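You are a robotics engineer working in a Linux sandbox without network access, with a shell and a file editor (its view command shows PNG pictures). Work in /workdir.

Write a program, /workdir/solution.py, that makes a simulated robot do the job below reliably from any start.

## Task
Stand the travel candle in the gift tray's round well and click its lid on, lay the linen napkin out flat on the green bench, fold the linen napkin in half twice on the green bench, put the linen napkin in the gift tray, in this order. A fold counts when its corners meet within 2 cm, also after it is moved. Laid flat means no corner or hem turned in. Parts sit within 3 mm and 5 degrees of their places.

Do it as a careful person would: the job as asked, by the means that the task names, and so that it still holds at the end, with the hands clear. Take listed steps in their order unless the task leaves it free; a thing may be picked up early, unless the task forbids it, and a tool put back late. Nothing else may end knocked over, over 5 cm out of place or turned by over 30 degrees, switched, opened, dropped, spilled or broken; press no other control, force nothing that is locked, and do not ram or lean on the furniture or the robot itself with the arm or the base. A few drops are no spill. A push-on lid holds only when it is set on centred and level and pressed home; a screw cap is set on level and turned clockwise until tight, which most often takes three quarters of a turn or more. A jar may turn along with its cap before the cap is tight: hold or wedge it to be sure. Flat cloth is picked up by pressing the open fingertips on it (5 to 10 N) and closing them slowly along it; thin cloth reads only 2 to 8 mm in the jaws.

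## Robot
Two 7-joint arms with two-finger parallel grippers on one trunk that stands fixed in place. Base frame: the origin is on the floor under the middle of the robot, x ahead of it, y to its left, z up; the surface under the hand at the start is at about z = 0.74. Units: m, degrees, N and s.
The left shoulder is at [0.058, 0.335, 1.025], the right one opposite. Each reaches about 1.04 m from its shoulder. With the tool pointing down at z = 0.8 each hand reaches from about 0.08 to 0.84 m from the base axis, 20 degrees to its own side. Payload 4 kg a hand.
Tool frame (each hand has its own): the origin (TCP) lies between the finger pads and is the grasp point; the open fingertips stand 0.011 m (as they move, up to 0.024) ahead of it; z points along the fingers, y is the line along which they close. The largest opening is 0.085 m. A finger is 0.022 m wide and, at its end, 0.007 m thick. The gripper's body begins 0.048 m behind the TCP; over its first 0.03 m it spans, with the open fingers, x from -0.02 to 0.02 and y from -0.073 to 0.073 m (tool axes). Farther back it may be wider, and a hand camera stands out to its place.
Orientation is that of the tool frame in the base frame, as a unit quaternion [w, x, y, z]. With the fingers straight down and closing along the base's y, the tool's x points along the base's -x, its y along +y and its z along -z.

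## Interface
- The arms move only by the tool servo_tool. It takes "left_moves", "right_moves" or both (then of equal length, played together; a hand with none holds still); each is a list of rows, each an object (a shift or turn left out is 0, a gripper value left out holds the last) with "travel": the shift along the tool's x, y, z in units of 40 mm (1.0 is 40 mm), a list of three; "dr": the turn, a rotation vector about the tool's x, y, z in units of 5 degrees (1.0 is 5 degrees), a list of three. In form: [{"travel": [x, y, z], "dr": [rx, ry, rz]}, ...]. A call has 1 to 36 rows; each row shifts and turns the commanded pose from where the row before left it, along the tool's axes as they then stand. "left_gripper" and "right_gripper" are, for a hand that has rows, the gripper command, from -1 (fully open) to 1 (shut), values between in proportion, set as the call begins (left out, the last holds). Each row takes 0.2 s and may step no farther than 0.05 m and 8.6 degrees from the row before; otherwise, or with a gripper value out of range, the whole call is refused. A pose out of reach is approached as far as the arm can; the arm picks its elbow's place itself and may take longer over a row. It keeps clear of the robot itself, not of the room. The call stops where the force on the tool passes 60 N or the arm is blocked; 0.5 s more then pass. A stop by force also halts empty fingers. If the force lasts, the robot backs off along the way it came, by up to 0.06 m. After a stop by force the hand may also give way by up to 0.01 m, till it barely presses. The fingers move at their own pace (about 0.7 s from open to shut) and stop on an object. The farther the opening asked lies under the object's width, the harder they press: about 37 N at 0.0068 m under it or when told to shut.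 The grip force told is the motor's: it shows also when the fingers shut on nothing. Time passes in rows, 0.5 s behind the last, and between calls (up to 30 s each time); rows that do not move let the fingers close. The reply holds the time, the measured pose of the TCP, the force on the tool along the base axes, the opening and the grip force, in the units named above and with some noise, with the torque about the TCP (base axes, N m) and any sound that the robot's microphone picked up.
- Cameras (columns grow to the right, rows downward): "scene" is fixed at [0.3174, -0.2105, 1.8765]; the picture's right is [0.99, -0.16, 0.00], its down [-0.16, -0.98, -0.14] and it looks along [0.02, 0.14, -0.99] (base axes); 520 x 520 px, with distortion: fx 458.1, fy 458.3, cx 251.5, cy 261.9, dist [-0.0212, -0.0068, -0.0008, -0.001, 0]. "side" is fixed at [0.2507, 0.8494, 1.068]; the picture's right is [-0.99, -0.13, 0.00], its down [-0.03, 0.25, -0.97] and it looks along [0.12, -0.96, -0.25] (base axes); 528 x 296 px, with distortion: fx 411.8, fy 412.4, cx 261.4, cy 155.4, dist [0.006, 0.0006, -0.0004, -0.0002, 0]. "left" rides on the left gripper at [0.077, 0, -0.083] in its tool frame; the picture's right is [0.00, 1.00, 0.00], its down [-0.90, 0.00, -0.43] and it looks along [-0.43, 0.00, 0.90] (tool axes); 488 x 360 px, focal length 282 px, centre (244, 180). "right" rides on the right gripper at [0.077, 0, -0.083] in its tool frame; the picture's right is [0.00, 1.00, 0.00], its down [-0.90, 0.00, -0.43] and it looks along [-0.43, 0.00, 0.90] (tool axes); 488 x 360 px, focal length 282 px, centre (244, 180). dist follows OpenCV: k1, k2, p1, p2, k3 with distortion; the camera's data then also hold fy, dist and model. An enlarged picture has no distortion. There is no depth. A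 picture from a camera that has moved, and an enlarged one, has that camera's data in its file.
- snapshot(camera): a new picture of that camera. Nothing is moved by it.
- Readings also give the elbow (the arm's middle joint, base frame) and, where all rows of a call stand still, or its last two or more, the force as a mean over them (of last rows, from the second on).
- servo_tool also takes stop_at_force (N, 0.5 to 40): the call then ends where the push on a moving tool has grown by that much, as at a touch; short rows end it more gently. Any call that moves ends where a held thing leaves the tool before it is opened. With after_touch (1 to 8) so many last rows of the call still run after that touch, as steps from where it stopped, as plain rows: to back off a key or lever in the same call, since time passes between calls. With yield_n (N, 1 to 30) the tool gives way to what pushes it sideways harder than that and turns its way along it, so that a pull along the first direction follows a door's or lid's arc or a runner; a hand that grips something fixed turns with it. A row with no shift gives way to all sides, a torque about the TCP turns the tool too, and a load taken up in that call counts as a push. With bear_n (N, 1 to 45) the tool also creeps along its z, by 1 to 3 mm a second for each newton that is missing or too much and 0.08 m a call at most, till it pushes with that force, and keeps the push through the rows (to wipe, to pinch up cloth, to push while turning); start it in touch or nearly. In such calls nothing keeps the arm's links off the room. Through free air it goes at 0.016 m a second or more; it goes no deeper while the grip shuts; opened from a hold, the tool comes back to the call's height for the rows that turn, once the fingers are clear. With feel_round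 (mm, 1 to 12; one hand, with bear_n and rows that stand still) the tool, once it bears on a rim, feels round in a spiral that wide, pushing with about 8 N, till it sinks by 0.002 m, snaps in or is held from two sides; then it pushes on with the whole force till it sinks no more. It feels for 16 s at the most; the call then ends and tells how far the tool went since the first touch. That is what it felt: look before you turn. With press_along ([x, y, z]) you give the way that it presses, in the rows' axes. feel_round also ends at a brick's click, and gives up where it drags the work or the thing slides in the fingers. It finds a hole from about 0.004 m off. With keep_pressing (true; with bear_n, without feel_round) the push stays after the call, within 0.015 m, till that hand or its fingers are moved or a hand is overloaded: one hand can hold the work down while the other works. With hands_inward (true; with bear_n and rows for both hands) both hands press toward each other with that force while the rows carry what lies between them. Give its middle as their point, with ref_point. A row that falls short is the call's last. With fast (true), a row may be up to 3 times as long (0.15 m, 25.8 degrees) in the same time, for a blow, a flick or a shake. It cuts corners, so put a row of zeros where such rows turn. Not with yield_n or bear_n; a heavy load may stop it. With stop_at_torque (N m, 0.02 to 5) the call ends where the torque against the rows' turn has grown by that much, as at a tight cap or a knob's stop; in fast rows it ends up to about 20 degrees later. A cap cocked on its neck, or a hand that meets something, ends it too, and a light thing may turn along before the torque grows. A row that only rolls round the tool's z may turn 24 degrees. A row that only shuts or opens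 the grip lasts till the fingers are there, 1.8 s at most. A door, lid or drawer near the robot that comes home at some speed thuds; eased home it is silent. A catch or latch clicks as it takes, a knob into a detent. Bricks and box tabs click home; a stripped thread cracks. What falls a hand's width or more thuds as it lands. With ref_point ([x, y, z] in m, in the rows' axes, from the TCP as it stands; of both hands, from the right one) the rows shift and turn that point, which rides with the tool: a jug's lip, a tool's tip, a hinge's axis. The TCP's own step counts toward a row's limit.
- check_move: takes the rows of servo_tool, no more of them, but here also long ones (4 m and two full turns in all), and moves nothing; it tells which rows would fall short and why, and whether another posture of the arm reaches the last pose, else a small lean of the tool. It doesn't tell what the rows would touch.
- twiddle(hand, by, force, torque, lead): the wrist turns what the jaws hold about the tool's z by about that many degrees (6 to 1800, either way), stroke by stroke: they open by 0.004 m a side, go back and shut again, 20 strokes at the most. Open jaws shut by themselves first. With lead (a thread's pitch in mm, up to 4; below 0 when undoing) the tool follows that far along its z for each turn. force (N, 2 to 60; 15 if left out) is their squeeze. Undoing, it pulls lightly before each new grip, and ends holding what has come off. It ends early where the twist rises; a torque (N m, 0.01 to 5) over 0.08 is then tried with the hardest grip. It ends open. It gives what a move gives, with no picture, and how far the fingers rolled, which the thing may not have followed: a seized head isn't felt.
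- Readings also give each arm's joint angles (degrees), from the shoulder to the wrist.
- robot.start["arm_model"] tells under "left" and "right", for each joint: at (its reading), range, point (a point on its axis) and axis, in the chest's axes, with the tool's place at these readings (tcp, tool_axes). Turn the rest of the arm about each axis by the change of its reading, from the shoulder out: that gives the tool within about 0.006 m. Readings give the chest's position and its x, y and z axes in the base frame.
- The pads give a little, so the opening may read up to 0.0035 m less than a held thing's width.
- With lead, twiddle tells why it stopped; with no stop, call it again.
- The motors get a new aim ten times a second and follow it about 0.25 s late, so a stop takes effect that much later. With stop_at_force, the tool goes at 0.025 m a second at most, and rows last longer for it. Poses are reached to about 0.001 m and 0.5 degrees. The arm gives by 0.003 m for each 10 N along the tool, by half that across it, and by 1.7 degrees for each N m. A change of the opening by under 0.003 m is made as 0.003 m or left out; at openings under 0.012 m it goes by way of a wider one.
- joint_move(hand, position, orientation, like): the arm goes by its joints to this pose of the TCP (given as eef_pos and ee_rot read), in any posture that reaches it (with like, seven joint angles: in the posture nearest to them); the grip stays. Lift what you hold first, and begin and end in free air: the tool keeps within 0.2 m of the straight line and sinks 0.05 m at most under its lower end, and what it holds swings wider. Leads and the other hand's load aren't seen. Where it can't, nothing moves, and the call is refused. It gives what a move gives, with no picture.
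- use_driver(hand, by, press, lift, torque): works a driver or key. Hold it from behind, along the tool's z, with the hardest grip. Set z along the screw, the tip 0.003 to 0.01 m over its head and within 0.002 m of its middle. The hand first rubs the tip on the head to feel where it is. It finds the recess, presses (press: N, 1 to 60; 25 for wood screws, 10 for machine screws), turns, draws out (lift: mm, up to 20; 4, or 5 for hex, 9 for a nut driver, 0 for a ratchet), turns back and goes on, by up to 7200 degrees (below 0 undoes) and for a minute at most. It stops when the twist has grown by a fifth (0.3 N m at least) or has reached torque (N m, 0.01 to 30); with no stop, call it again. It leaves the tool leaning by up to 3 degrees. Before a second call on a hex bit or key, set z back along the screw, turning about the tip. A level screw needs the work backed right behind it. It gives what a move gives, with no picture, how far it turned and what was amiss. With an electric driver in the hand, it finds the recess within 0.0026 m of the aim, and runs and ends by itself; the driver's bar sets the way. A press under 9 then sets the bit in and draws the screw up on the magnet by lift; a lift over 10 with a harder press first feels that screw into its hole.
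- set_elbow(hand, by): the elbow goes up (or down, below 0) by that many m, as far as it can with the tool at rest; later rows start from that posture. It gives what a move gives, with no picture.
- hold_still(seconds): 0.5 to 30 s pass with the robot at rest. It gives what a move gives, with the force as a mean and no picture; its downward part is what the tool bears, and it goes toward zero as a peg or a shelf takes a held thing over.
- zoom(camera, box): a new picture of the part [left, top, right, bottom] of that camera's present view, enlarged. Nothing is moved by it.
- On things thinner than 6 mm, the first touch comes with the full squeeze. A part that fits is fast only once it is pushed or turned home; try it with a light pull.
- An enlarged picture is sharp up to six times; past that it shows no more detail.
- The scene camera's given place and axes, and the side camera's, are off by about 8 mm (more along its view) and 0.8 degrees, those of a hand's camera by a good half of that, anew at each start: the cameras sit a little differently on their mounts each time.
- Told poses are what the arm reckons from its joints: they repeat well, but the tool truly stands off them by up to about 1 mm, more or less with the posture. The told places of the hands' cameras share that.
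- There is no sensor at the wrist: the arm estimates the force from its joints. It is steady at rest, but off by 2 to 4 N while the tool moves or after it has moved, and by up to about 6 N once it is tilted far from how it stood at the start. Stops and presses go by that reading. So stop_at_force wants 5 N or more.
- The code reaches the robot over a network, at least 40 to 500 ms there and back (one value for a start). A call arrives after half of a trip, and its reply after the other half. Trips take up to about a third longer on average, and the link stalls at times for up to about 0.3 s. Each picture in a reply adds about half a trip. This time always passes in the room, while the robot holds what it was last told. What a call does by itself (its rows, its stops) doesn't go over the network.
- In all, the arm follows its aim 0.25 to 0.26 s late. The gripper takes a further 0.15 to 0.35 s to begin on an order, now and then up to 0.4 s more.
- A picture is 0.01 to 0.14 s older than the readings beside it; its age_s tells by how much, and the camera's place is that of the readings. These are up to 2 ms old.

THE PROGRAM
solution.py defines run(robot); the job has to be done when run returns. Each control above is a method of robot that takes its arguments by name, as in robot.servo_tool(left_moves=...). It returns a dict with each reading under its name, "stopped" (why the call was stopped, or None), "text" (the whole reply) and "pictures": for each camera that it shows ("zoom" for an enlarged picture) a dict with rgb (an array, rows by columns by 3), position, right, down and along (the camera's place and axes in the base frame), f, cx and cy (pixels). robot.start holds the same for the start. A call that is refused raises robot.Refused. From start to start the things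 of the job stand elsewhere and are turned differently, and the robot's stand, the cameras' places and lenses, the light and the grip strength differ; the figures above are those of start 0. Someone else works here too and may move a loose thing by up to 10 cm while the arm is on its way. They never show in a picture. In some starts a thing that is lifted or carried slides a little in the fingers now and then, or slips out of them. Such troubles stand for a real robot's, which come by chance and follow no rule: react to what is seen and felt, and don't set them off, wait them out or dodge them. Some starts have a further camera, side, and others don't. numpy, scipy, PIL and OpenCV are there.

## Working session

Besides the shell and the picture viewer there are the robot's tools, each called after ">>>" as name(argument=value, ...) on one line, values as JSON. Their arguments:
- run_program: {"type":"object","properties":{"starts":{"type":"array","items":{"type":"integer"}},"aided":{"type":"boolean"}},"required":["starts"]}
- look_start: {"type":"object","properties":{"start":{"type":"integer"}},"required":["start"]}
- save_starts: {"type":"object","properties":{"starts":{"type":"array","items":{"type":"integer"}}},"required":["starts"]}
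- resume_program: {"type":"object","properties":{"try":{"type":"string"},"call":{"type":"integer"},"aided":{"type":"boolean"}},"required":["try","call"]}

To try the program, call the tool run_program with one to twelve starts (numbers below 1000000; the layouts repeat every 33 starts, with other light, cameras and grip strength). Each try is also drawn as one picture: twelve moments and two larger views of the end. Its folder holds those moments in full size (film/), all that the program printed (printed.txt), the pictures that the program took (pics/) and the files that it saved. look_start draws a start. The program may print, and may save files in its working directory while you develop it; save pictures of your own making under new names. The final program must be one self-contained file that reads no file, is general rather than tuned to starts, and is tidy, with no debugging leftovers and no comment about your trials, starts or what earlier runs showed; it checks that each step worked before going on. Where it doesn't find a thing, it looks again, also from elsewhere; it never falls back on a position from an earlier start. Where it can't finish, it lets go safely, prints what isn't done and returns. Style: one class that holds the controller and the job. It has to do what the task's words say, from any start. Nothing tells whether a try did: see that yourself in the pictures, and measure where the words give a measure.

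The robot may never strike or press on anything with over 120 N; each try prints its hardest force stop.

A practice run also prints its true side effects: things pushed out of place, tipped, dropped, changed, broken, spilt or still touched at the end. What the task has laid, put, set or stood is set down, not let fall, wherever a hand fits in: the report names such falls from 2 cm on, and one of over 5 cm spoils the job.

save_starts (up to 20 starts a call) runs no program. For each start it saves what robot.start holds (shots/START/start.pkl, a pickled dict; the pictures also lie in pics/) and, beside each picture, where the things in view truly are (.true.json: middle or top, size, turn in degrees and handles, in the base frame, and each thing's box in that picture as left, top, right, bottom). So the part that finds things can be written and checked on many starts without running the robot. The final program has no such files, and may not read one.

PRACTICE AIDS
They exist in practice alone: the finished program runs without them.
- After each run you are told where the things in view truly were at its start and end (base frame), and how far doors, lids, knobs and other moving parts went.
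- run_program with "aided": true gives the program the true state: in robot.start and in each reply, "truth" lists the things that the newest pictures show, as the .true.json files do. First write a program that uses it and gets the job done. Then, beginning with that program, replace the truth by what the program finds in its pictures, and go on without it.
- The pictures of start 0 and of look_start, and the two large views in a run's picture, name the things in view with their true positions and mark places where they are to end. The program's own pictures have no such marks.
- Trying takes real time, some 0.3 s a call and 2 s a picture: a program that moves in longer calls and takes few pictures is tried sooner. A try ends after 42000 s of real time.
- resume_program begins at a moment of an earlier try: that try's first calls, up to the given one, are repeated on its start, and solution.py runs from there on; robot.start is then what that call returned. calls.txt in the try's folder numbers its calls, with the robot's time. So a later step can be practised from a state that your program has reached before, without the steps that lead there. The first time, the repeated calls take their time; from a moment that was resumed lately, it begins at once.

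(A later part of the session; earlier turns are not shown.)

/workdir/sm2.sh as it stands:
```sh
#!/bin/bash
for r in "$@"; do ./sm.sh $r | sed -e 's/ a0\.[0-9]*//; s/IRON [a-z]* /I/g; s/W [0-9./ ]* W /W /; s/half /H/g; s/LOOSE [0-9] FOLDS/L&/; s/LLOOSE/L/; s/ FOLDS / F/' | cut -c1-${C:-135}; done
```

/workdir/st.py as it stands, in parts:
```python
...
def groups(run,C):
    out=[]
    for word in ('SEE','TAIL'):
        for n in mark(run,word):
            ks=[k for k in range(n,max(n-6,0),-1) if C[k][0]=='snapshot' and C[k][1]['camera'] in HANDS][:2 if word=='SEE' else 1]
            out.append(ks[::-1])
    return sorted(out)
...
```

```bash
cd /workdir; cat sm.sh; for f in runs/021_*; do echo "== $f"; awk '/ t=[0-9]/{match($0,/ t=[0-9]+/); t=substr($0,RSTART+3,RLENGTH-3)} /^    (STATE|TRAY)/{s=$0; sub(/^ +/,"",s); sub(/STATE /,"",s); sub(/ a0\.[0-9]+/,"",s); last=s; if(show||/TRAY/){printf "{%s} ",s}; show=0} /^    FLAT/{printf "FLAT@%s ",t; show=1} /^    FOLD2/{printf "F2 "; show=1} /^    FIX/{printf "unfold "} END{print "end",t}' $f/log.txt | sed 's/, /,/g'; done
```

```text
#!/bin/bash
# sm.sh runs... : stage summary
for r in "$@"; do echo "== $r"; sed -n '/VARIANT/,$p' /workdir/runs/$r/log.txt | awk '/^#/{n=$1} /^    (VARIANT|IRON|FLIP|LOOSE|TRY|EMPTY|STATE|half|CHOICE|LOST|FLAT|FOLD|DONE|MISS|TRAY|FIX|DRAW|PROBE|MOVED|W |Runtime)/{sub(/^ +/,""); printf "%s%s ", ($1=="STATE"||$1=="TRAY")?"\n " n " ":"", substr($0,1,130)}' | sed -e 's/\(0\.[0-9][0-9][0-9][0-9]\)[0-9]*/\1/g; s/STATE //g; s/array//g; s/CHOICE [^ ]* [^ ]*/C/g; s/ 0\./ ./g; s/  */ /g; s/ tray [^;]*//; s/np.True_/T/; s/np.False_/F/; s/, /,/g; s/ \[\]//; s/FOLDS 0//'; echo; done
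== runs/021_start32
FLAT@408 {[171,341] h8 0.51 top7 [3,5]} F2 {[181,212] h44 0.28 top24 [32,123,127,9]} unfold FLAT@753 {[174,336] h9 0.5 top15 [17,1]} F2 {[225,234] h86 0.35 top43 [23,11]} unfold FLAT@1447 {[171,340] h14 0.5 top14 [6,4]} F2 {[195,210] h46 0.3 top24 [13,111,69,98,57,44]} unfold end 1597
== runs/021_start67
FLAT@897 {[172,339] h8 0.52 top7 [7,7]} F2 {[171,339] h8 0.52 top7 [7,7]} F2 {[172,339] h8 0.52 top7 [7,7]} FLAT@1124 {[171,342] h7 0.51 top9 [4,8]} F2 {[171,342] h8 0.51 top9 [4,8]} F2 {[171,342] h6 0.51 top9 [4,8]} end 1553
== runs/021_start68
FLAT@470 {[174,342] h8 0.52 top9 [4,7]} F2 {[210,234] h66 0.33 top31 [136,142,4,9,138,144]} unfold FLAT@909 {[172,343] h10 0.52 top9 [5,6]} F2 {[208,246] h85 0.34 top37 [15,119]} unfold FLAT@1153 {[173,341] h10 0.51 top11 [3,4]} F2 {[174,180] h20 0.26 top23 [12,18,6,6,10,16]} unfold end 1504
== runs/021_start70
FLAT@435 {[173,339] h7 0.53 top8 [3,4]} F2 {[172,196] h31 0.26 top28 [14,36,42,35,38,7]} unfold FLAT@1420 {[172,343] h7 0.52 top8 [10,4]} F2 {[218,232] h68 0.32 top43 [50,148,113,60]} unfold end 1543
== runs/021_start73
FLAT@1112 {[172,338] h6 0.52 top7 [7,6]} F2 {[164,173] h8 0.25 top24 [4,10,53,8,57,59]} {TRAY [169,169] h11 0.25 top28 [4,9,42,9,46,46] True 0.0 1281.6} end 1281
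== runs/021_start78
FLAT@471 {[172,339] h7 0.52 top10 [4,2]} F2 {[218,230] h64 0.33 top24 [142,130,136,110,117,8]} unfold FLAT@778 {[174,339] h10 0.5 top10 [4,9]} F2 {[172,174] h9 0.26 top13 [11,12,9,3,5,8]} {TRAY [170,172] h27 0.26 top19 [6,5,9,1,9,9] False 0.0 931.7} unfold FLAT@1268 {[174,340] h23 0.49 top30 [3,10]} end 1545
== runs/021_start83
FLAT@356 {[171,341] h9 0.51 top10 [7,5]} F2 {[226,227] h69 0.34 top33 [28,16]} unfold end 1560
== runs/021_start84
FLAT@546 {[175,342] h8 0.5 top11 [4,3]} F2 {[200,219] h53 0.31 top31 [107,104,1,4,106,103]} unfold FLAT@1244 {[174,339] h22 0.48 top28 [8,4]} end 1536
== runs/021_start89
FLAT@523 {[172,338] h8 0.5 top8 [2,2]} F2 {[171,171] h8 0.26 top19 [7,5,17,7,25,19]} {TRAY [169,170] h9 0.27 top21 [5,4,5,5,10,7] True 0.0 694.7} unfold FLAT@979 {[175,338] h11 0.51 top13 [1,7]} F2 {[175,175] h20 0.26 top27 [13,19,18,10,18,22]} unfold FLAT@1300 {[173,340] h7 0.51 top8 [5,5]} F2 {[174,177] h11 0.27 top20 [12,14,13,13,15,5]} unfold end 1524
== runs/021_start90
FLAT@363 {[175,337] h7 0.51 top10 [5,5]} F2 {[171,171] h8 0.26 top20 [6,2,6,4,12,8]} {TRAY [169,171] h10 0.26 top21 [6,4,11,1,16,15] True 0.0 511.4} unfold FLAT@752 {[174,335] h7 0.52 top15 [5,4]} F2 {[219,261] h96 0.38 top36 [87,16]} FLAT@1138 {[173,336] h7 0.49 top8 [5,4]} F2 {[202,215] h55 0.31 top27 [95,120,9,26,91,116]} unfold FLAT@1479 {[172,339] h10 0.51 top16 [10,15]} F2 {[203,228] h60 0.33 top33 [11,122,122,128,128,14]} unfold end 1633
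== runs/021_start94
FLAT@658 {[173,341] h10 0.51 top10 [3,4]} F2 {[174,341] h9 0.51 top10 [3,4]} F2 {[173,341] h10 0.51 top10 [3,4]} end 1552
== runs/021_start96
FLAT@405 {[172,342] h7 0.52 top7 [4,5]} F2 {[227,259] h103 0.38 top24 [7,79]} unfold FLAT@737 {[174,340] h10 0.51 top10 [6,3]} F2 {[211,213] h50 0.32 top26 [45,127,97,87,62,32]} unfold FLAT@1380 {[173,339] h7 0.5 top8 [8,3]} F2 {[208,222] h60 0.32 top36 [6,129,136,125,131,10]} unfold end 1525
```

```bash
cd /workdir; python - <<'E'
import re,glob,numpy as np
for run in ('021','022'):
    first=[];later=[]
    for f in sorted(glob.glob(f'runs/{run}*/log.txt')):
        t=0;t0=None;n=0;k=0;out=[]
        for l in open(f):
            m=re.search(r' t=([\d.]+)',l)
            if m: t=float(m[1])
            if l.startswith('    VARIANT') : t0=t; out.append('c%.0f'%t)
            if l.startswith('    CHOICE') or l.startswith('    DRAW'):
                if t0 is None: t0=t
                n+=1
            if l.startswith('    FLAT'):
                if t0 is not None:
                    out.append('%.0f'%(t-t0)); (later if k else first).append(t-t0)
                t0=None;n=0;k+=1
        if t0 is not None: out.append('>%.0f'%(t-t0))
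        print(f[5:16],' '.join(out))
    print(run,'first',np.percentile(first,[10,50,90,100]).round(),'later',np.percentile(later,[10,50,90,100]).round(),len(later))
E
```

```text
021_start32 c171 237 206 556
021_start67 c310 587 146 >343
021_start68 c169 301 304 101 >206
021_start70 c190 245 849
021_start73 c219 894
021_start78 c181 290 158 297 >245
021_start83 c194 162 >1074
021_start84 c166 380 553 >261
021_start89 c200 323 236 164 >78
021_start90 c150 213 194 291 210
021_start94 c340 319 >793
021_start96 c127 278 212 520
021 first [215. 296. 567. 894.] later [152. 224. 554. 849.] 16
022_start33 c169 595 293 78 298 217 296 1757 385 83 235 703
022_start34 c182 569 605 668 328 408 836 384
022_start35 c185 >8783
022_start36 c180 260 448 287 279 260 286 580 548 568 246 106
022_start40 c232 256 91 112 90 89 90 249 342 327 152 524 298 151 278
022_start43 c162 348 492 130 312 249 394 339 273 567 429 344 >342
022_start45 c201 256 673 485 456 359 346 113 390 157 240 >253
022_start47 c184 575 227 563 25 580 151 1181 188 818 >108
022_start52 c137 265 316 177 558 128 266 251 324 254 380 130 425 348 >88
022_start58 c191 633 406 134 73 73 196 139 214 252 114 73 207 322 378 138 443
022_start59 c196 321 343 156 552 160 563 285 429 174
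022_start61 c194 315 1099 208 469 259 326 355
022 first [256. 321. 595. 633.] later [ 109.  296.  573. 1757.] 107
```

```bash
cd /workdir; ./sm2.sh 022_start35 | head -70; ./sm2.sh 022_start35 | wc -l; tail -5 runs/022_start35/log.txt | cut -c1-300; cat runs/022_start35/printed.txt | tail -5
```

```text
== 022_start35
VARIANT .208
 #112 [155,250] h57 .26 top63 [120,43] C (0,F,7) W 8.6/25 .7/44 LOST H0 
 #135 [184,328] h96 .37 top44 [136,119] C (0,T,111) W 2.2/44 8.3/24 H.1034 
 #153 [268,280] h26 .62 top40 C (-1,T,97) W 2.2/44 1.4/44 H.1192 
 #175 [305,314] h51 .74 top38 C (1,F,179) W 2.2/44 2.2/44 H.1561 
 #198 [318,337] h34 .9 top20 DRAW 0 
 #210 [336,336] h29 .96 top18 I3 
 #230 [336,340] h34 .97 top19 C (1,F,179) W 2.2/44 2.2/44 H.152 
 #253 [332,337] h25 .93 top19 C (1,F,-178) W 2.2/44 1.4/44 H.152 
 #276 [333,333] h27 .93 top17 C (1,F,-178) W 2.2/44 1.4/44 H.1556 
 #299 [336,337] h30 .95 top31 DRAW 0 
 #311 [337,338] h25 .97 top16 DRAW 2 
 #323 [337,340] h25 .98 top16 I4 
 #346 [333,340] h23 .96 top17 C (1,F,-3) W 1.4/44 2.2/44 H.1645 
 #368 [337,339] h40 .97 top31 DRAW 0 
 #380 [338,339] h30 .99 top13 DRAW 3 
 #389 [338,338] h29 .98 top13 I5 
 #417 [333,338] h25 .97 top28 C (1,F,-178) W 2.2/43 1.4/44 H.1608 
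 #440 [329,336] h26 .92 top29 C (1,F,3) W 2.5/44 2.2/43 H.1475 
 #462 [334,335] h25 .94 top26 DRAW 0 
 #474 [334,334] h22 .96 top16 DRAW 3 
 #483 [333,337] h22 .95 top20 C (1,F,-2) W 2.2/44 2.2/44 H.1581 
 #505 [336,337] h25 .95 top18 DRAW 0 
 #517 [338,340] h25 .98 top18 I3 
 #536 [334,336] h17 .97 top25 C (1,F,-176) W 2.2/44 1.4/44 H.1619 
 #559 [337,339] h46 .99 top37 DRAW 0 
 #571 [218,399] h120 .5 top48 [126] C (-1,F,52) W 8.3/19 2.5/44 H.1736 
 #594 [303,333] h144 .65 top31 C (1,F,60) W 2.2/44 2.2/44 H.1577 
 #617 [332,334] h64 .85 top26 C (1,F,-173) W 2.2/44 1.4/44 H.1404 
 #640 [318,334] h29 .87 top30 C (1,F,178) W 2.2/44 2.2/44 H.1556 
 #663 [333,337] h38 .96 top29 DRAW 0 
 #675 [335,337] h33 .96 top16 DRAW 2 
 #687 [338,339] h34 .97 top17 I4 
 #710 [332,338] h25 .96 top23 C (1,F,2) W 1.4/44 2.2/44 H.1647 
 #732 [333,341] h50 .95 top30 DRAW 0 
 #744 [335,336] h43 .97 top16 DRAW 3 
 #753 [334,338] h45 .96 top16 I5 
 #781 [330,335] h27 .95 top20 C (1,F,-173) W 2.2/44 6.5/22 H.1576 
 #804 [328,335] h35 .91 top23 C (1,F,2) W 2.2/44 2.2/43 H.1492 
 #826 [333,337] h47 .95 top29 DRAW 0 
 #838 [335,336] h37 .97 top20 DRAW 3 
 #847 [335,338] h40 .96 top18 I3 
 #866 [333,333] h27 .92 top30 C (1,F,-180) W 2.2/44 1.4/44 H.159 
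 #889 [335,337] h41 .95 top33 DRAW 0 
 #901 [336,337] h36 .97 top15 DRAW 2 
 #913 [338,339] h40 .97 top17 I4 
 #937 [334,337] h21 .96 top22 C (1,F,2) W 1.4/44 2.2/44 H.1655 
 #959 [337,342] h40 .97 top28 DRAW 0 
 #971 [338,338] h37 .96 top15 DRAW 3 
 #980 [338,339] h40 .97 top16 I5 
 #1007 [333,337] h30 .97 top22 C (1,F,-175) W 2.2/44 1.4/44 H.1624 
 #1030 [331,340] h30 .96 top24 DRAW 0 
 #1042 [337,337] h31 .98 top18 I3 
 #1061 [333,335] h20 .96 top21 C (1,F,3) W 1.4/44 2.2/44 H.1646 
 #1083 [337,339] h38 .95 top29 C (-1,T,92) W 2.2/44 7.2/12 H.1394 
 #1106 [293,337] h24 .82 top31 DRAW 2 
 #1118 [335,339] h50 .94 top21 C (1,T,89) W 2.2/44 2.2/44 H.1593 
 #1141 [338,339] h48 .98 top24 DRAW 0 
 #1153 [337,339] h43 .98 top15 DRAW 3 
 #1162 [337,339] h42 .96 top15 DRAW 2 
 #1174 [339,339] h48 .98 top21 I3 
 #1194 [334,337] h52 .97 top30 C (1,F,-175) W 2.2/44 2.2/44 H.1569 
 #1217 [329,335] h35 .92 top23 DRAW 0 
 #1229 [333,336] h32 .96 top18 DRAW 2 
 #1241 [337,339] h34 .98 top19 I4 
 #1264 [332,335] h24 .95 top19 C (1,F,3) W 1.4/44 2.2/44 H.1639 
 #1286 [339,339] h46 .97 top28 DRAW 0 
 #1298 [337,339] h38 .97 top17 DRAW 3 
 #1307 [338,338] h39 .96 top17 I5 
253
#4374 servo_tool {'left_moves': 1, 'right_moves': 1, 'left_gripper': 1.0, 'right_gripper': 1.0} real 50 t=8960.5 | l [0.4645, 0.1445, 0.7654] F[-1.9, -1.1, 7.1] w0.0022 g43.8 | r [0.4912, -0.1333, 0.7658] F[-3.8, 3.5, 8.3] w0.0061 g19.7
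    W 2.2/44 6.1/20
#4375 servo_tool {'left_moves': 11, 'right_moves': 11} real 39 t=8964.0 | l [0.5672, 0.1358, 1.1388] F[-3.1, -0.7, -3.9] w0.0022 g43.6 | r [0.5643, -0.1357, 1.1374] F[-1.7, 1.6, -3.1] w0.0025 g43.5
#4376 servo_tool {'left_moves': 36, 'right_moves': 36, 'stop_at_force': 5} real 16 t=8965.8 | l [0.5668, 0.1409, 1.1387] F[-0.8, -1.1, -3.0] w0.0022 g43.8 | r [0.5639, -0.1401, 1.1389] F[-2.2, 4.3, -3.6] w0.0025 g43.9 || stopped in row 6 (right hand): the force on the tool changed by as much as was 
#4377 servo_tool {'left_moves': 7, 'right_moves': 7} real 21 t=8967.9 | l [0.7813, 0.1425, 1.1713] F[-2.5, -1.1, -1.2] w0.0022 g44.3 | r [0.7817, -0.1438, 1.17] F[-3.0, 3.5, -2.6] w0.0025 g43.9
```

```bash
cd /workdir; ./sm2.sh 021_start83 | tail -32; ./sm2.sh 021_start73 | head -28
```

```text
 #111 [213,248] h94 .3 top72 [131,93] C (0,F,69) W 7.1/17 1.9/40 H.0855 
 #131 [295,304] h82 .58 top48 C (-1,T,117) W 1.9/40 1.9/40 H.1445 
 #153 [311,337] h15 .89 top22 DRAW 2 
 #165 [337,338] h10 .97 top15 FLAT W 1.9/40 1.9/40 
 #181 [171,341] h9 .51 top10 [7,5] FOLD2 20 W 6.5/9 1.9/39 
 #202 [226,227] h69 .34 top33 [28,16] FIX unfold W 1.5/40 H0 
 #221 [145,415] h52 .4 top31 [100] C (0,T,161) W 1.9/40 .0/32 EMPTY 
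 #236 [151,435] h58 .42 top31 [110] C (0,F,174) W 2.8/40 1.9/39 H.1317 
 #261 [201,442] h119 .47 top29 [146] C (-1,F,111) W 1.9/40 6.5/13 H.1244 
 #284 [333,338] h49 .91 top22 C (1,F,-174) W 1.9/40 1.9/29 H.1322 
 #309 [329,332] h23 .93 top21 DRAW 0 
 #321 [337,338] h22 .98 top13 I3 
 #341 [338,338] h22 .98 top20 C (1,F,-178) W 1.9/39 1.9/40 H.1557 
 #364 [330,340] h24 .96 top20 DRAW 0 
 #376 [339,340] h21 1.0 top14 I2 
 #392 [338,340] h19 1.0 top19 C (1,F,-0) W 1.5/40 1.9/40 H.1571 
 #414 [330,341] h18 .96 top19 DRAW 0 
 #426 [337,340] h17 1.0 top11 I2 
 #441 [337,339] h19 .98 top21 C (1,F,178) W 1.9/40 1.5/39 H.1582 
 #464 [330,341] h22 .95 top21 DRAW 0 
 #476 [339,340] h20 .98 top11 I3 
 #496 [338,340] h18 .98 top20 C (1,F,0) W 1.9/40 1.9/39 H.1584 
 #518 [331,340] h17 .96 top20 DRAW 0 
 #530 [337,339] h16 .98 top20 I2 
 #545 [337,340] h16 1.0 top20 C (1,F,179) W 1.9/40 1.5/40 H.1576 
 #568 [331,340] h20 .98 top20 DRAW 0 
 #580 [339,340] h20 .99 top11 I2 
 #596 [337,339] h20 .99 top21 C (1,F,0) W 1.5/40 1.9/40 H.1573 
 #618 [327,341] h17 .95 top21 DRAW 0 
 #630 [336,340] h18 .99 top12 I2 
 #645 [335,340] h15 .99 top20 C (1,F,178) W 1.9/39 1.5/39 H.1574 
 #668 [331,338] h28 .93 top22 
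== 021_start73
VARIANT .408
 #125 [156,244] h56 .25 top64 [100,139,40] C (0,F,19) W 2.0/11 1.5/27 H.1024 
 #147 [261,323] h44 .62 top33 C (-1,T,104) W 3.5/24 2.0/27 H.0981 
 #171 [233,321] h15 .64 top22 C (1,F,-6) W 2.0/27 2.4/6 H.145 
 #195 [334,334] h15 .95 top13 DRAW 0 
 #207 [337,338] h14 .99 top8 I1 
 #218 [337,338] h14 .99 top8 C (1,F,-178) W 2.0/27 1.5/26 H.1554 
 #241 [330,340] h15 .97 top12 DRAW 0 
 #253 [336,339] h16 .99 top12 I1 
 #264 [335,338] h15 .99 top12 C (1,F,-4) W 2.4/26 2.0/21 H.1568 
 #288 [329,335] h15 .95 top15 DRAW 0 
 #300 [335,338] h15 .98 top12 I3 
 #320 [335,340] h15 .99 top8 C (1,F,-179) W 2.0/26 2.0/26 H.1546 
 #343 [325,334] h26 .89 top25 C (1,F,-179) W 2.0/27 2.0/24 H.1441 
 #366 [324,334] h34 .89 top32 C (1,F,1) W 3.5/7 2.4/2 H.1206 
 #391 [313,339] h44 .82 top26 C (1,F,0) W 2.0/27 2.0/27 H.1446 
 #414 [334,337] h22 .96 top12 DRAW 0 
 #426 [336,338] h17 .98 top8 I1 
 #437 [336,338] h17 .98 top8 C (1,F,5) W 2.0/23 2.0/26 H.1529 
 #461 [322,337] h17 .94 top17 DRAW 0 
 #473 [338,339] h9 1.0 top8 FLAT W 2.0/27 2.0/26 
 #491 [172,338] h6 .52 top7 [7,6] FOLD2 20 W 3.5/12 2.9/11 
 #511 [164,173] h8 .25 top24 [4,10,53,8,57,59] W scoop True 
 #537 TRAY [169,169] h11 .25 top28 [4,9,42,9,46,46] True .0 1281.6 
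```

```bash
cd /workdir; cat st.py | head -40; cat pk.py; grep "nap \[" runs/022_start35/log.txt | awk 'NR%2==0' | sed -n '5,60p' | cut -c1-170
```

```text
from cv import *
# st.py cols width runs... : all napkin looks of the runs
def groups(run,C):
    out=[]
    for word in ('SEE','TAIL'):
        for n in mark(run,word):
            ks=[k for k in range(n,max(n-6,0),-1) if C[k][0]=='snapshot' and C[k][1]['camera'] in HANDS][:2 if word=='SEE' else 1]
            out.append(ks[::-1])
    return sorted(out)
if __name__=='__main__':
    items=[]
    for a in sys.argv[3:]:
        run,_,sl=a.partition(':'); C=load(run); G=groups(run,C)
        if sl: G=eval('G['+sl.replace('-',':',1).replace('m','-')+']')
        items+=[draw(run,C,g) for g in G]
    sheet(items,int(sys.argv[1]),int(sys.argv[2]))
import sys
from cv import *
from st import groups
# pk.py cols w run:from:to  -- all hand snapshots between two call numbers
items=[]
for a in sys.argv[3:]:
    run,lo,hi=a.split(':')[:3]; C=load(run); G=groups(run,C); see={k for g in G for k in g}
    for k in range(int(lo),min(int(hi)+1,len(C))):
        if C[k][0]=='snapshot' and C[k][1]['camera'] in HANDS:
            if k in see:
                g=[g for g in G if g[0]==k]
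                if g: t,im=draw(run,C,g[0],marks=lambda *a:''); items.append((t,cv2.copyMakeBorder(cv2.resize(im,(360,360)),0,0,64,64,0)))
                continue
            h=C[k][1]['camera']; b=C[k][2]
            im=pic(C,k)['rgb']; im=np.clip(im*(230/np.percentile(im,99.5)),0,255).astype(np.uint8)
            items.append((f"{run.split('start')[1]}#{k} {h[0]}",im))
sheet(items,int(sys.argv[1]),int(sys.argv[2]))
#19 snapshot {'camera': 'right'} real 1 dle [0.353, 0.21, 0.76] tilt 0 lid [0.355, 0.299, 0.746] tilt 0 nap [[0.392, 0.116, 0.741], [0.439, 0.006, 0.741], [0.476, -0.009,
#23 snapshot {'camera': 'right'} real 2 dle [0.353, 0.21, 0.76] tilt 0 lid [0.355, 0.299, 0.746] tilt 0 nap [[0.392, 0.116, 0.741], [0.439, 0.006, 0.741], [0.476, -0.009,
#27 snapshot {'camera': 'left'} real 1 dle [0.353, 0.21, 0.76] tilt 0 lid [0.355, 0.299, 0.746] tilt 0 nap [[0.392, 0.116, 0.741], [0.439, 0.006, 0.741], [0.476, -0.009, 
#34 snapshot {'camera': 'right'} real 1 dle [0.353, 0.21, 0.76] tilt 0 lid [0.355, 0.299, 0.746] tilt 0 nap [[0.392, 0.116, 0.741], [0.439, 0.006, 0.741], [0.476, -0.009,
#39 snapshot {'camera': 'right'} real 2 dle [0.308, -0.542, 0.812] tilt 0 lid [0.355, 0.299, 0.746] tilt 0 nap [[0.392, 0.116, 0.741], [0.439, 0.006, 0.741], [0.476, -0.0
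#50 snapshot {'camera': 'left'} real 1 dle [0.289, -0.485, 0.768] tilt 0 lid [0.355, 0.299, 0.746] tilt 0 nap [[0.392, 0.116, 0.741], [0.439, 0.006, 0.741], [0.476, -0.00
#56 snapshot {'camera': 'left'} real 1 dle [0.289, -0.485, 0.768] tilt 0 lid [0.417, 0.265, 0.746] tilt 0 nap [[0.392, 0.116, 0.741], [0.439, 0.006, 0.741], [0.476, -0.00
#63 snapshot {'camera': 'left'} real 1 dle [0.289, -0.485, 0.768] tilt 0 lid [0.417, 0.265, 0.746] tilt 0 nap [[0.392, 0.116, 0.741], [0.439, 0.006, 0.741], [0.476, -0.00
#69 snapshot {'camera': 'left'} real 2 dle [0.289, -0.485, 0.768] tilt 0 lid [0.299, 0.001, 0.784] tilt 0 nap [[0.392, 0.116, 0.741], [0.439, 0.006, 0.741], [0.476, -0.00
#80 snapshot {'camera': 'right'} real 1 dle [0.289, -0.485, 0.768] tilt 0 lid [0.298, -0.002, 0.746] tilt 0 nap [[0.392, 0.116, 0.741], [0.439, 0.006, 0.741], [0.476, -0.
#87 snapshot {'camera': 'right'} real 1 dle [0.289, -0.485, 0.768] tilt 0 lid [0.312, -0.54, 0.819] tilt 0 nap [[0.392, 0.116, 0.741], [0.439, 0.006, 0.741], [0.476, -0.0
#96 snapshot {'camera': 'right'} real 1 dle [0.289, -0.484, 0.768] tilt 0 lid [0.289, -0.484, 0.785] tilt 0 nap [[0.392, 0.116, 0.741], [0.439, 0.006, 0.741], [0.476, -0.
#107 snapshot {'camera': 'left'} real 1 nap [[0.392, 0.116, 0.741], [0.439, 0.006, 0.741], [0.476, -0.009, 0.757], [0.62, 0.16, 0.741]] open 0.26 top 0.803
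#112 snapshot {'camera': 'right'} real 1 nap [[0.392, 0.116, 0.741], [0.439, 0.006, 0.741], [0.476, -0.009, 0.757], [0.62, 0.16, 0.741]] open 0.26 top 0.803
#135 snapshot {'camera': 'right'} real 1 nap [[0.527, -0.064, 0.784], [0.488, 0.09, 0.746], [0.636, 0.005, 0.741], [0.754, -0.001, 0.758]] open 0.37 top 0.784
#153 snapshot {'camera': 'right'} real 1 nap [[0.706, -0.054, 0.765], [0.697, 0.125, 0.755], [0.473, 0.11, 0.748], [0.556, -0.149, 0.741]] open 0.62 top 0.78
#175 snapshot {'camera': 'right'} real 1 nap [[0.613, -0.153, 0.741], [0.647, 0.126, 0.745], [0.347, 0.122, 0.741], [0.419, -0.14, 0.741]] open 0.74 top 0.778
#198 snapshot {'camera': 'right'} real 1 nap [[0.432, -0.179, 0.742], [0.692, -0.128, 0.744], [0.709, 0.17, 0.742], [0.421, 0.156, 0.747]] open 0.9 top 0.76
#210 snapshot {'camera': 'right'} real 1 nap [[0.356, -0.183, 0.742], [0.684, -0.144, 0.741], [0.638, 0.161, 0.743], [0.347, 0.153, 0.749]] open 0.96 top 0.758
#230 snapshot {'camera': 'right'} real 1 nap [[0.377, -0.202, 0.742], [0.711, -0.191, 0.741], [0.668, 0.133, 0.742], [0.379, 0.134, 0.749]] open 0.97 top 0.759
#253 snapshot {'camera': 'right'} real 1 nap [[0.413, 0.158, 0.742], [0.428, -0.173, 0.741], [0.744, -0.14, 0.741], [0.744, 0.158, 0.741]] open 0.93 top 0.759
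#276 snapshot {'camera': 'right'} real 1 nap [[0.743, 0.165, 0.741], [0.412, 0.158, 0.741], [0.442, -0.162, 0.752], [0.735, -0.162, 0.741]] open 0.93 top 0.757
#299 snapshot {'camera': 'right'} real 1 nap [[0.728, -0.165, 0.747], [0.734, 0.146, 0.741], [0.456, 0.165, 0.771], [0.397, -0.139, 0.744]] open 0.95 top 0.771
#311 snapshot {'camera': 'right'} real 1 nap [[0.655, -0.161, 0.747], [0.66, 0.153, 0.741], [0.378, 0.176, 0.756], [0.321, -0.135, 0.744]] open 0.97 top 0.756
#323 snapshot {'camera': 'right'} real 1 nap [[0.714, -0.168, 0.745], [0.719, 0.152, 0.741], [0.436, 0.17, 0.756], [0.379, -0.14, 0.743]] open 0.98 top 0.756
#346 snapshot {'camera': 'right'} real 1 nap [[0.704, -0.151, 0.745], [0.698, 0.161, 0.741], [0.408, 0.179, 0.757], [0.368, -0.132, 0.743]] open 0.96 top 0.757
#368 snapshot {'camera': 'right'} real 1 nap [[0.749, 0.163, 0.745], [0.418, 0.155, 0.741], [0.448, -0.13, 0.771], [0.741, -0.174, 0.741]] open 0.97 top 0.771
#380 snapshot {'camera': 'right'} real 1 nap [[0.673, 0.168, 0.745], [0.342, 0.158, 0.741], [0.362, -0.137, 0.753], [0.674, -0.167, 0.741]] open 0.99 top 0.753
#389 snapshot {'camera': 'right'} real 1 nap [[0.672, 0.245, 0.745], [0.34, 0.235, 0.741], [0.363, -0.059, 0.753], [0.669, -0.09, 0.741]] open 0.98 top 0.753
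#417 snapshot {'camera': 'right'} real 1 nap [[0.647, 0.219, 0.745], [0.322, 0.204, 0.741], [0.343, -0.094, 0.768], [0.654, -0.116, 0.741]] open 0.97 top 0.768
#440 snapshot {'camera': 'right'} real 1 nap [[0.754, -0.153, 0.742], [0.745, 0.17, 0.741], [0.453, 0.14, 0.769], [0.436, -0.171, 0.741]] open 0.92 top 0.769
#462 snapshot {'camera': 'right'} real 1 nap [[0.738, 0.166, 0.751], [0.416, 0.168, 0.741], [0.434, -0.145, 0.766], [0.744, -0.154, 0.741]] open 0.94 top 0.766
#474 snapshot {'camera': 'right'} real 1 nap [[0.663, 0.167, 0.753], [0.337, 0.164, 0.741], [0.356, -0.149, 0.756], [0.668, -0.157, 0.741]] open 0.96 top 0.756
#483 snapshot {'camera': 'right'} real 1 nap [[0.664, 0.243, 0.753], [0.339, 0.241, 0.741], [0.355, -0.067, 0.76], [0.665, -0.082, 0.741]] open 0.95 top 0.76
#505 snapshot {'camera': 'right'} real 1 nap [[0.413, 0.149, 0.748], [0.431, -0.181, 0.741], [0.738, -0.15, 0.757], [0.748, 0.164, 0.741]] open 0.95 top 0.758
#517 snapshot {'camera': 'right'} real 1 nap [[0.337, 0.148, 0.748], [0.355, -0.186, 0.741], [0.657, -0.151, 0.758], [0.673, 0.164, 0.741]] open 0.98 top 0.758
#536 snapshot {'camera': 'right'} real 1 nap [[0.364, 0.123, 0.748], [0.389, -0.208, 0.741], [0.685, -0.169, 0.765], [0.695, 0.146, 0.741]] open 0.97 top 0.765
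#559 snapshot {'camera': 'right'} real 1 nap [[0.749, 0.174, 0.746], [0.416, 0.169, 0.741], [0.459, -0.117, 0.777], [0.745, -0.162, 0.741]] open 0.99 top 0.777
#571 snapshot {'camera': 'right'} real 2 nap [[0.597, 0.125, 0.743], [0.383, -0.126, 0.741], [0.43, -0.242, 0.758], [0.591, -0.202, 0.741]] open 0.5 top 0.788
#594 snapshot {'camera': 'right'} real 1 nap [[0.365, 0.205, 0.748], [0.49, -0.087, 0.743], [0.468, -0.198, 0.771], [0.636, 0.067, 0.743]] open 0.65 top 0.771
#617 snapshot {'camera': 'right'} real 1 nap [[0.423, 0.126, 0.753], [0.451, -0.192, 0.741], [0.709, -0.147, 0.748], [0.752, 0.152, 0.741]] open 0.85 top 0.766
#640 snapshot {'camera': 'right'} real 1 nap [[0.745, 0.151, 0.747], [0.417, 0.17, 0.741], [0.434, -0.129, 0.762], [0.691, -0.16, 0.741]] open 0.87 top 0.77
#663 snapshot {'camera': 'right'} real 1 nap [[0.745, -0.163, 0.748], [0.728, 0.151, 0.741], [0.464, 0.13, 0.766], [0.415, -0.164, 0.741]] open 0.96 top 0.769
#675 snapshot {'camera': 'right'} real 1 nap [[0.673, -0.162, 0.747], [0.65, 0.15, 0.741], [0.384, 0.139, 0.751], [0.339, -0.167, 0.741]] open 0.96 top 0.756
#687 snapshot {'camera': 'right'} real 1 nap [[0.731, -0.163, 0.747], [0.708, 0.153, 0.741], [0.441, 0.139, 0.753], [0.396, -0.168, 0.741]] open 0.97 top 0.757
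#710 snapshot {'camera': 'right'} real 1 nap [[0.719, -0.147, 0.747], [0.685, 0.162, 0.741], [0.409, 0.143, 0.763], [0.385, -0.162, 0.741]] open 0.96 top 0.763
#732 snapshot {'camera': 'right'} real 1 nap [[0.74, 0.166, 0.742], [0.421, 0.148, 0.741], [0.469, -0.125, 0.759], [0.753, -0.168, 0.741]] open 0.95 top 0.77
#744 snapshot {'camera': 'right'} real 1 nap [[0.669, 0.164, 0.743], [0.343, 0.146, 0.741], [0.389, -0.126, 0.75], [0.684, -0.164, 0.741]] open 0.97 top 0.756
#753 snapshot {'camera': 'right'} real 1 nap [[0.667, 0.241, 0.743], [0.34, 0.222, 0.741], [0.387, -0.049, 0.75], [0.679, -0.088, 0.741]] open 0.96 top 0.756
#781 snapshot {'camera': 'right'} real 1 nap [[0.635, 0.222, 0.743], [0.316, 0.184, 0.741], [0.359, -0.105, 0.756], [0.67, -0.103, 0.741]] open 0.95 top 0.76
#804 snapshot {'camera': 'right'} real 1 nap [[0.743, -0.152, 0.743], [0.702, 0.156, 0.741], [0.462, 0.145, 0.755], [0.42, -0.161, 0.741]] open 0.91 top 0.763
#826 snapshot {'camera': 'right'} real 1 nap [[0.738, 0.174, 0.744], [0.428, 0.173, 0.741], [0.449, -0.108, 0.762], [0.74, -0.16, 0.741]] open 0.95 top 0.769
#838 snapshot {'camera': 'right'} real 1 nap [[0.675, 0.167, 0.744], [0.348, 0.171, 0.741], [0.362, -0.114, 0.758], [0.664, -0.166, 0.741]] open 0.97 top 0.76
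#847 snapshot {'camera': 'right'} real 1 nap [[0.676, 0.241, 0.744], [0.348, 0.248, 0.741], [0.364, -0.032, 0.748], [0.662, -0.091, 0.741]] open 0.96 top 0.758
#866 snapshot {'camera': 'right'} real 1 nap [[0.64, 0.193, 0.744], [0.314, 0.196, 0.741], [0.323, -0.085, 0.77], [0.605, -0.137, 0.741]] open 0.92 top 0.77
#889 snapshot {'camera': 'right'} real 1 nap [[0.743, -0.158, 0.746], [0.734, 0.156, 0.741], [0.473, 0.127, 0.77], [0.43, -0.161, 0.741]] open 0.95 top 0.773
```

```bash
cd /workdir; python st.py 4 400 021_start83:10-22 && echo ok; grep "nap \[" runs/021_start83/log.txt | awk 'NR%2==0' | sed -n '17,40p' | sed 's/snapshot.*nap//' | cut -c1-170
```

```text
ok
#109  [[0.56, 0.262, 0.745], [0.65, 0.167, 0.741], [0.732, 0.124, 0.742], [0.717, 0.366, 0.741]] open 0.3 top 0.812
#130  [[0.546, 0.11, 0.742], [0.681, -0.181, 0.741], [0.839, -0.111, 0.746], [0.756, 0.142, 0.741]] open 0.58 top 0.788
#152  [[0.431, 0.171, 0.745], [0.428, -0.162, 0.741], [0.736, -0.156, 0.741], [0.733, 0.159, 0.741]] open 0.89 top 0.762
#164  [[0.461, 0.167, 0.746], [0.462, -0.166, 0.741], [0.797, -0.159, 0.741], [0.792, 0.16, 0.741]] open 0.97 top 0.755
#180  [[0.45, 0.192, 0.747], [0.448, -0.144, 0.741], [0.453, -0.146, 0.741], [0.452, 0.188, 0.741]] open 0.51 top 0.75
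#189  [[0.457, 0.174, 0.748], [0.448, -0.121, 0.742], [0.457, -0.134, 0.741], [0.462, 0.178, 0.741]] open 0.46 top 0.758
#199  [[0.457, -0.055, 0.747], [0.463, -0.028, 0.748], [0.386, 0.114, 0.741], [0.396, 0.127, 0.741]] open 0.34 top 0.773
#202  [[0.457, -0.055, 0.747], [0.463, -0.028, 0.748], [0.386, 0.114, 0.741], [0.396, 0.127, 0.741]] open 0.34 top 0.773
#221  [[0.841, -0.017, 0.761], [0.686, -0.072, 0.741], [0.468, 0.014, 0.741], [0.657, 0.024, 0.741]] open 0.4 top 0.771
#236  [[0.9, -0.033, 0.771], [0.692, -0.081, 0.741], [0.47, 0.01, 0.741], [0.66, 0.024, 0.741]] open 0.42 top 0.771
#256  [[0.803, -0.163, 0.741], [0.646, 0.108, 0.741], [0.798, 0.272, 0.741], [0.788, 0.074, 0.741]] open 0.47 top 0.769
#261  [[0.803, -0.163, 0.741], [0.646, 0.108, 0.741], [0.798, 0.272, 0.741], [0.788, 0.074, 0.741]] open 0.47 top 0.769
#284  [[0.446, -0.196, 0.744], [0.435, 0.119, 0.741], [0.72, 0.159, 0.741], [0.731, -0.129, 0.76]] open 0.91 top 0.762
#309  [[0.494, 0.156, 0.743], [0.804, 0.138, 0.741], [0.822, -0.167, 0.749], [0.525, -0.157, 0.761]] open 0.93 top 0.761
#321  [[0.431, 0.156, 0.742], [0.749, 0.147, 0.741], [0.776, -0.157, 0.753], [0.466, -0.156, 0.75]] open 0.98 top 0.753
#341  [[0.431, 0.156, 0.742], [0.749, 0.147, 0.741], [0.777, -0.157, 0.752], [0.462, -0.163, 0.76]] open 0.98 top 0.76
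#364  [[0.823, 0.156, 0.741], [0.794, -0.151, 0.741], [0.496, -0.17, 0.747], [0.513, 0.15, 0.76]] open 0.96 top 0.76
#376  [[0.771, 0.154, 0.741], [0.766, -0.162, 0.741], [0.436, -0.172, 0.744], [0.459, 0.147, 0.751]] open 1.0 top 0.754
#392  [[0.771, 0.154, 0.741], [0.769, -0.169, 0.741], [0.436, -0.172, 0.744], [0.454, 0.152, 0.759]] open 1.0 top 0.759
#414  [[0.505, 0.17, 0.741], [0.831, 0.161, 0.741], [0.817, -0.167, 0.741], [0.508, -0.148, 0.759]] open 0.96 top 0.759
#426  [[0.442, 0.174, 0.741], [0.776, 0.161, 0.741], [0.763, -0.166, 0.741], [0.449, -0.145, 0.751]] open 1.0 top 0.751
#441  [[0.426, 0.156, 0.741], [0.757, 0.146, 0.741], [0.748, -0.182, 0.741], [0.433, -0.162, 0.761]] open 0.98 top 0.761
#464  [[0.82, 0.164, 0.741], [0.822, -0.155, 0.741], [0.498, -0.168, 0.741], [0.512, 0.153, 0.761]] open 0.95 top 0.761
#476  [[0.768, 0.16, 0.741], [0.771, -0.166, 0.741], [0.436, -0.17, 0.742], [0.454, 0.15, 0.751]] open 0.98 top 0.751
```

View /workdir/v/m.png

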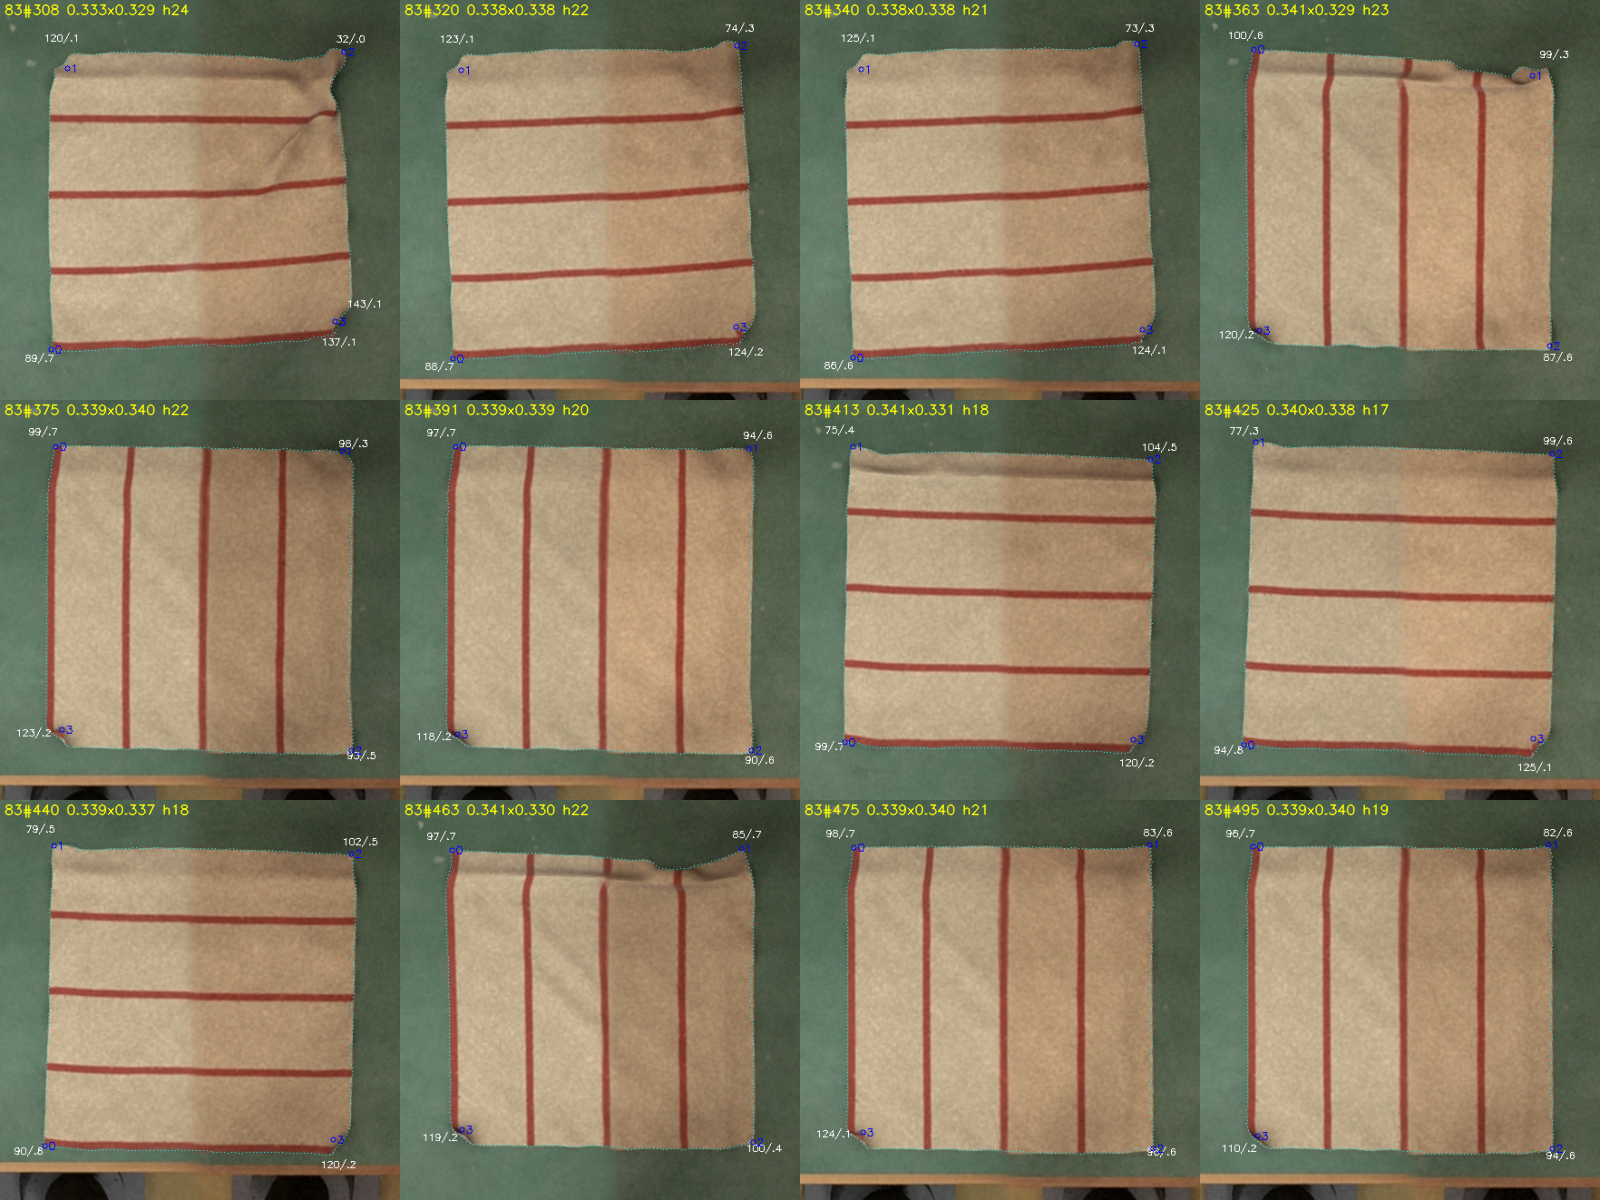

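```bash
cd /workdir; cat > an26.py <<'E'
# does holding a flawed corner cure it?
import re,glob,ast,numpy as np,collections,itertools
S=0.334
def flaw(c):
    best=None
    for sq in (np.array([[0,0],[1,0],[1,1],[0,1]]),np.array([[0,0],[0,1],[1,1],[1,0]])):
        z=(sq[:,0]+1j*sq[:,1])*S; w=c[:,0]+1j*c[:,1]; wt=np.ones(4)
        for _ in range(30):
            zm,wm=z@wt/wt.sum(),w@wt/wt.sum(); r=np.sum(wt*(w-wm)*np.conj(z-zm)); r/=abs(r)
            e=abs((z-zm)*r+wm-w); wt=1/(0.003**2+e**2)
        if best is None or e.sum()<best.sum(): best=e
    return np.hypot(best,c[:,2]-0.741)*1e3
rows=[]
for f in sorted(glob.glob('runs/02[012]*/log.txt')):
    c=None;prev=None;pos={}
    for l in open(f):
        m=re.search(r'nap (\[\[.*\]\]) open ([\d.]+)',l)
        if m: c=np.array(ast.literal_eval(m[1])); op=float(m[2])
        if l.startswith('    STATE'): h=int(re.search(r' h(\d+)',l)[1])
        if l.startswith('#'):
            n=int(l.split()[0][1:])
            if prev and prev['held'] is None and 'bear_n' in l:
                P=[np.array(ast.literal_eval(p))[:2] for p in re.findall(r'\| [lr] (\[.*?\])',l)]
                prev['held']=[min(np.linalg.norm(k[:2]-p) for p in P)<0.06 for k in prev['c']]
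        if l.startswith(('    CHOICE','    FLAT')):
            if prev and prev['held'] is not None and prev['op']>=0.95: rows.append(dict(prev,c1=c,op1=op,h1=h,flat='FLAT' in l))
            prev=dict(run=f[5:-8],n=n,c=c,op=op,h=h,held=None,way=int(re.search(r'\((-?\d)',l)[1])) if 'CHOICE' in l else None
print(len(rows))
for name,sel in (('not35',lambda r:'022_start35' not in r['run']),('35',lambda r:'022_start35' in r['run'])):
  T=collections.defaultdict(list)
  for r in filter(sel,rows):
    a,b=flaw(r['c']),flaw(r['c1']); k=a.argmax()
    if a[k]>12 and np.sort(a)[-2]<a[k]*0.7:
        T[('raised' if r['c'][k,2]>0.747 else 'low',bool(r['held'][k]),r['way'])].append((r['flat'],r['op1']>0.93 and b[k]<10,r['op1']<0.9))
    else: T[('other',None,r['way'])].append((r['flat'],0,r['op1']<0.9))
  for k in sorted(T,key=str): v=np.array(T[k]); print(name,k,'n',len(v),'flat %d cured %d wrecked %d'%tuple(v.sum(0)))
import pickle; pickle.dump(rows,open('rows26.pkl','wb'))
E
python an26.py
```

```text
145
not35 ('low', False, -1) n 4 flat 1 cured 1 wrecked 0
not35 ('low', False, 1) n 30 flat 19 cured 21 wrecked 0
not35 ('low', True, 1) n 11 flat 1 cured 1 wrecked 0
not35 ('other', None, -1) n 7 flat 0 cured 0 wrecked 0
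not35 ('other', None, 1) n 20 flat 10 cured 0 wrecked 2
not35 ('raised', False, 1) n 11 flat 4 cured 1 wrecked 0
not35 ('raised', True, 1) n 5 flat 2 cured 1 wrecked 1
35 ('low', False, 1) n 2 flat 0 cured 0 wrecked 0
35 ('low', True, 1) n 1 flat 0 cured 0 wrecked 0
35 ('other', None, 1) n 4 flat 0 cured 0 wrecked 2
35 ('raised', False, 1) n 42 flat 0 cured 0 wrecked 1
35 ('raised', True, -1) n 1 flat 0 cured 0 wrecked 0
35 ('raised', True, 1) n 7 flat 0 cured 0 wrecked 1
```

```bash
cd /workdir; python - <<'E'
import re,glob,ast,numpy as np,pickle
exec(open('an26.py').read().split('rows=[]')[0])
for f in sorted(glob.glob('runs/02[12]*/log.txt')):
    if 'start35' in f: continue
    t=0;t0=None;seq=[];c=None
    for l in open(f):
        m=re.search(r' t=([\d.]+)',l)
        if m: t=float(m[1])
        m=re.search(r'nap (\[\[.*\]\]) open ([\d.]+)',l)
        if m: c=np.array(ast.literal_eval(m[1])); op=float(m[2])
        if l.startswith('    STATE'): st=re.search(r'\[(\d+), (\d+)\] h(\d+)',l).groups()
        if l.startswith('    CHOICE'):
            if t0 is None: t0=t
            a=flaw(c); k=a.argmax()
            seq.append(('%.2f'%op)[1:]+(' h%s c%d:%.0f/z%.0f'%(st[2],k,a[k],c[k,2]*1e3-741) if op>0.92 else '')+' '+re.search(r'\((-?\d)',l)[1])
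        if l.startswith('    DRAW'): seq and seq.__setitem__(-1,seq[-1]+'d')
        if l.startswith('    IRON'): seq and seq.__setitem__(-1,seq[-1]+'i')
        if l.startswith('    FLAT'):
            if t0 is not None and t-t0>620: print(f[5:16],'%.0f'%(t-t0),' | '.join(seq),'\n')
            t0=None;seq=[]
E
```

```text
021_start70 849 .25 0 | .22 0 | .31 0 | .26 0 | .37 0 | .72 -1 | .80 1ddi | .95 h53 c3:70/z0 -1ddi | .97 h46 c3:62/z0 1 | .92 -1 | .91 1di 

021_start73 874 .25 0 | .62 -1 | .64 1di | .99 h14 c1:9/z0 1di | .99 h15 c3:10/z0 1di | .99 h15 c3:10/z0 1 | .89 1 | .89 1 | .82 1di | .98 h17 c1:11/z0 1d 

022_start33 1757 .47 -1 | .54 1 | .57 -1 | .91 1di | .98 h13 c3:16/z8 1dd | .95 h25 c3:27/z5 1di | .93 h16 c3:17/z5 -1did | .95 h18 c3:25/z6 1didd | .97 h23 c3:23/z8 1dd | .95 h29 c3:29/z5 1dd | .94 h26 c3:31/z5 1 | .93 h19 c3:16/z6 -1di | .96 h16 c3:15/z5 1did | .97 h21 c1:28/z8 1di | .96 h18 c3:19/z5 1di | .98 h14 c3:13/z6 1di | .97 h14 c3:15/z6 1di 

022_start33 703 .49 -1 | .91 1di | .97 h10 c3:13/z5 1di | .94 h13 c3:14/z5 1dd | .95 h27 c3:31/z5 1 | .94 h25 c1:14/z0 -1di | .96 h14 c3:13/z5 1di 

022_start34 668 .46 -1 | .48 1 | .46 -1 | .88 1 | .90 -1ddi | .98 h16 c1:18/z9 1 | .89 -1 | .84 1di 

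022_start34 836 .41 0 | .43 0 | .30 0 | .28 0 | .29 0 | .58 -1 | .85 1 | .93 h37 c3:48/z0 -1 | .89 1 | .85 1 | .84 -1 | .75 1d 

022_start45 673 .46 0 | .47 -1 | .45 0 | .53 -1 | .88 1 | .87 -1 | .85 -1dd | .93 h10 c3:43/z0 1dd | .95 h7 c0:34/z0 1dd 

022_start47 1181 .50 1 | .49 -1 | .59 1 | .83 -1 | .80 1 | .87 1 | .85 -1dd | .93 h28 c1:60/z0 1 | .82 -1 | .80 1 | .89 -1 | .89 1dd | .93 h16 c3:33/z1 1dd | .95 h7 c3:34/z1 1 | .90 1d 

022_start47 818 .40 0 | .50 -1 | .43 0 | .49 -1 | .53 1 | .71 1 | .81 -1 | .85 1 | .87 -1ddi | .99 h17 c3:22/z0 1d 

022_start61 1099 .39 0 | .40 0dddd | .83 -1 | .64 1 | .74 1 | .80 -1 | .83 1di | .98 h18 c3:34/z0 -1 | .92 1 | .91 -1 | .86 1 | .90 -1di | .00 h18 c3:26/z0 1d 
```

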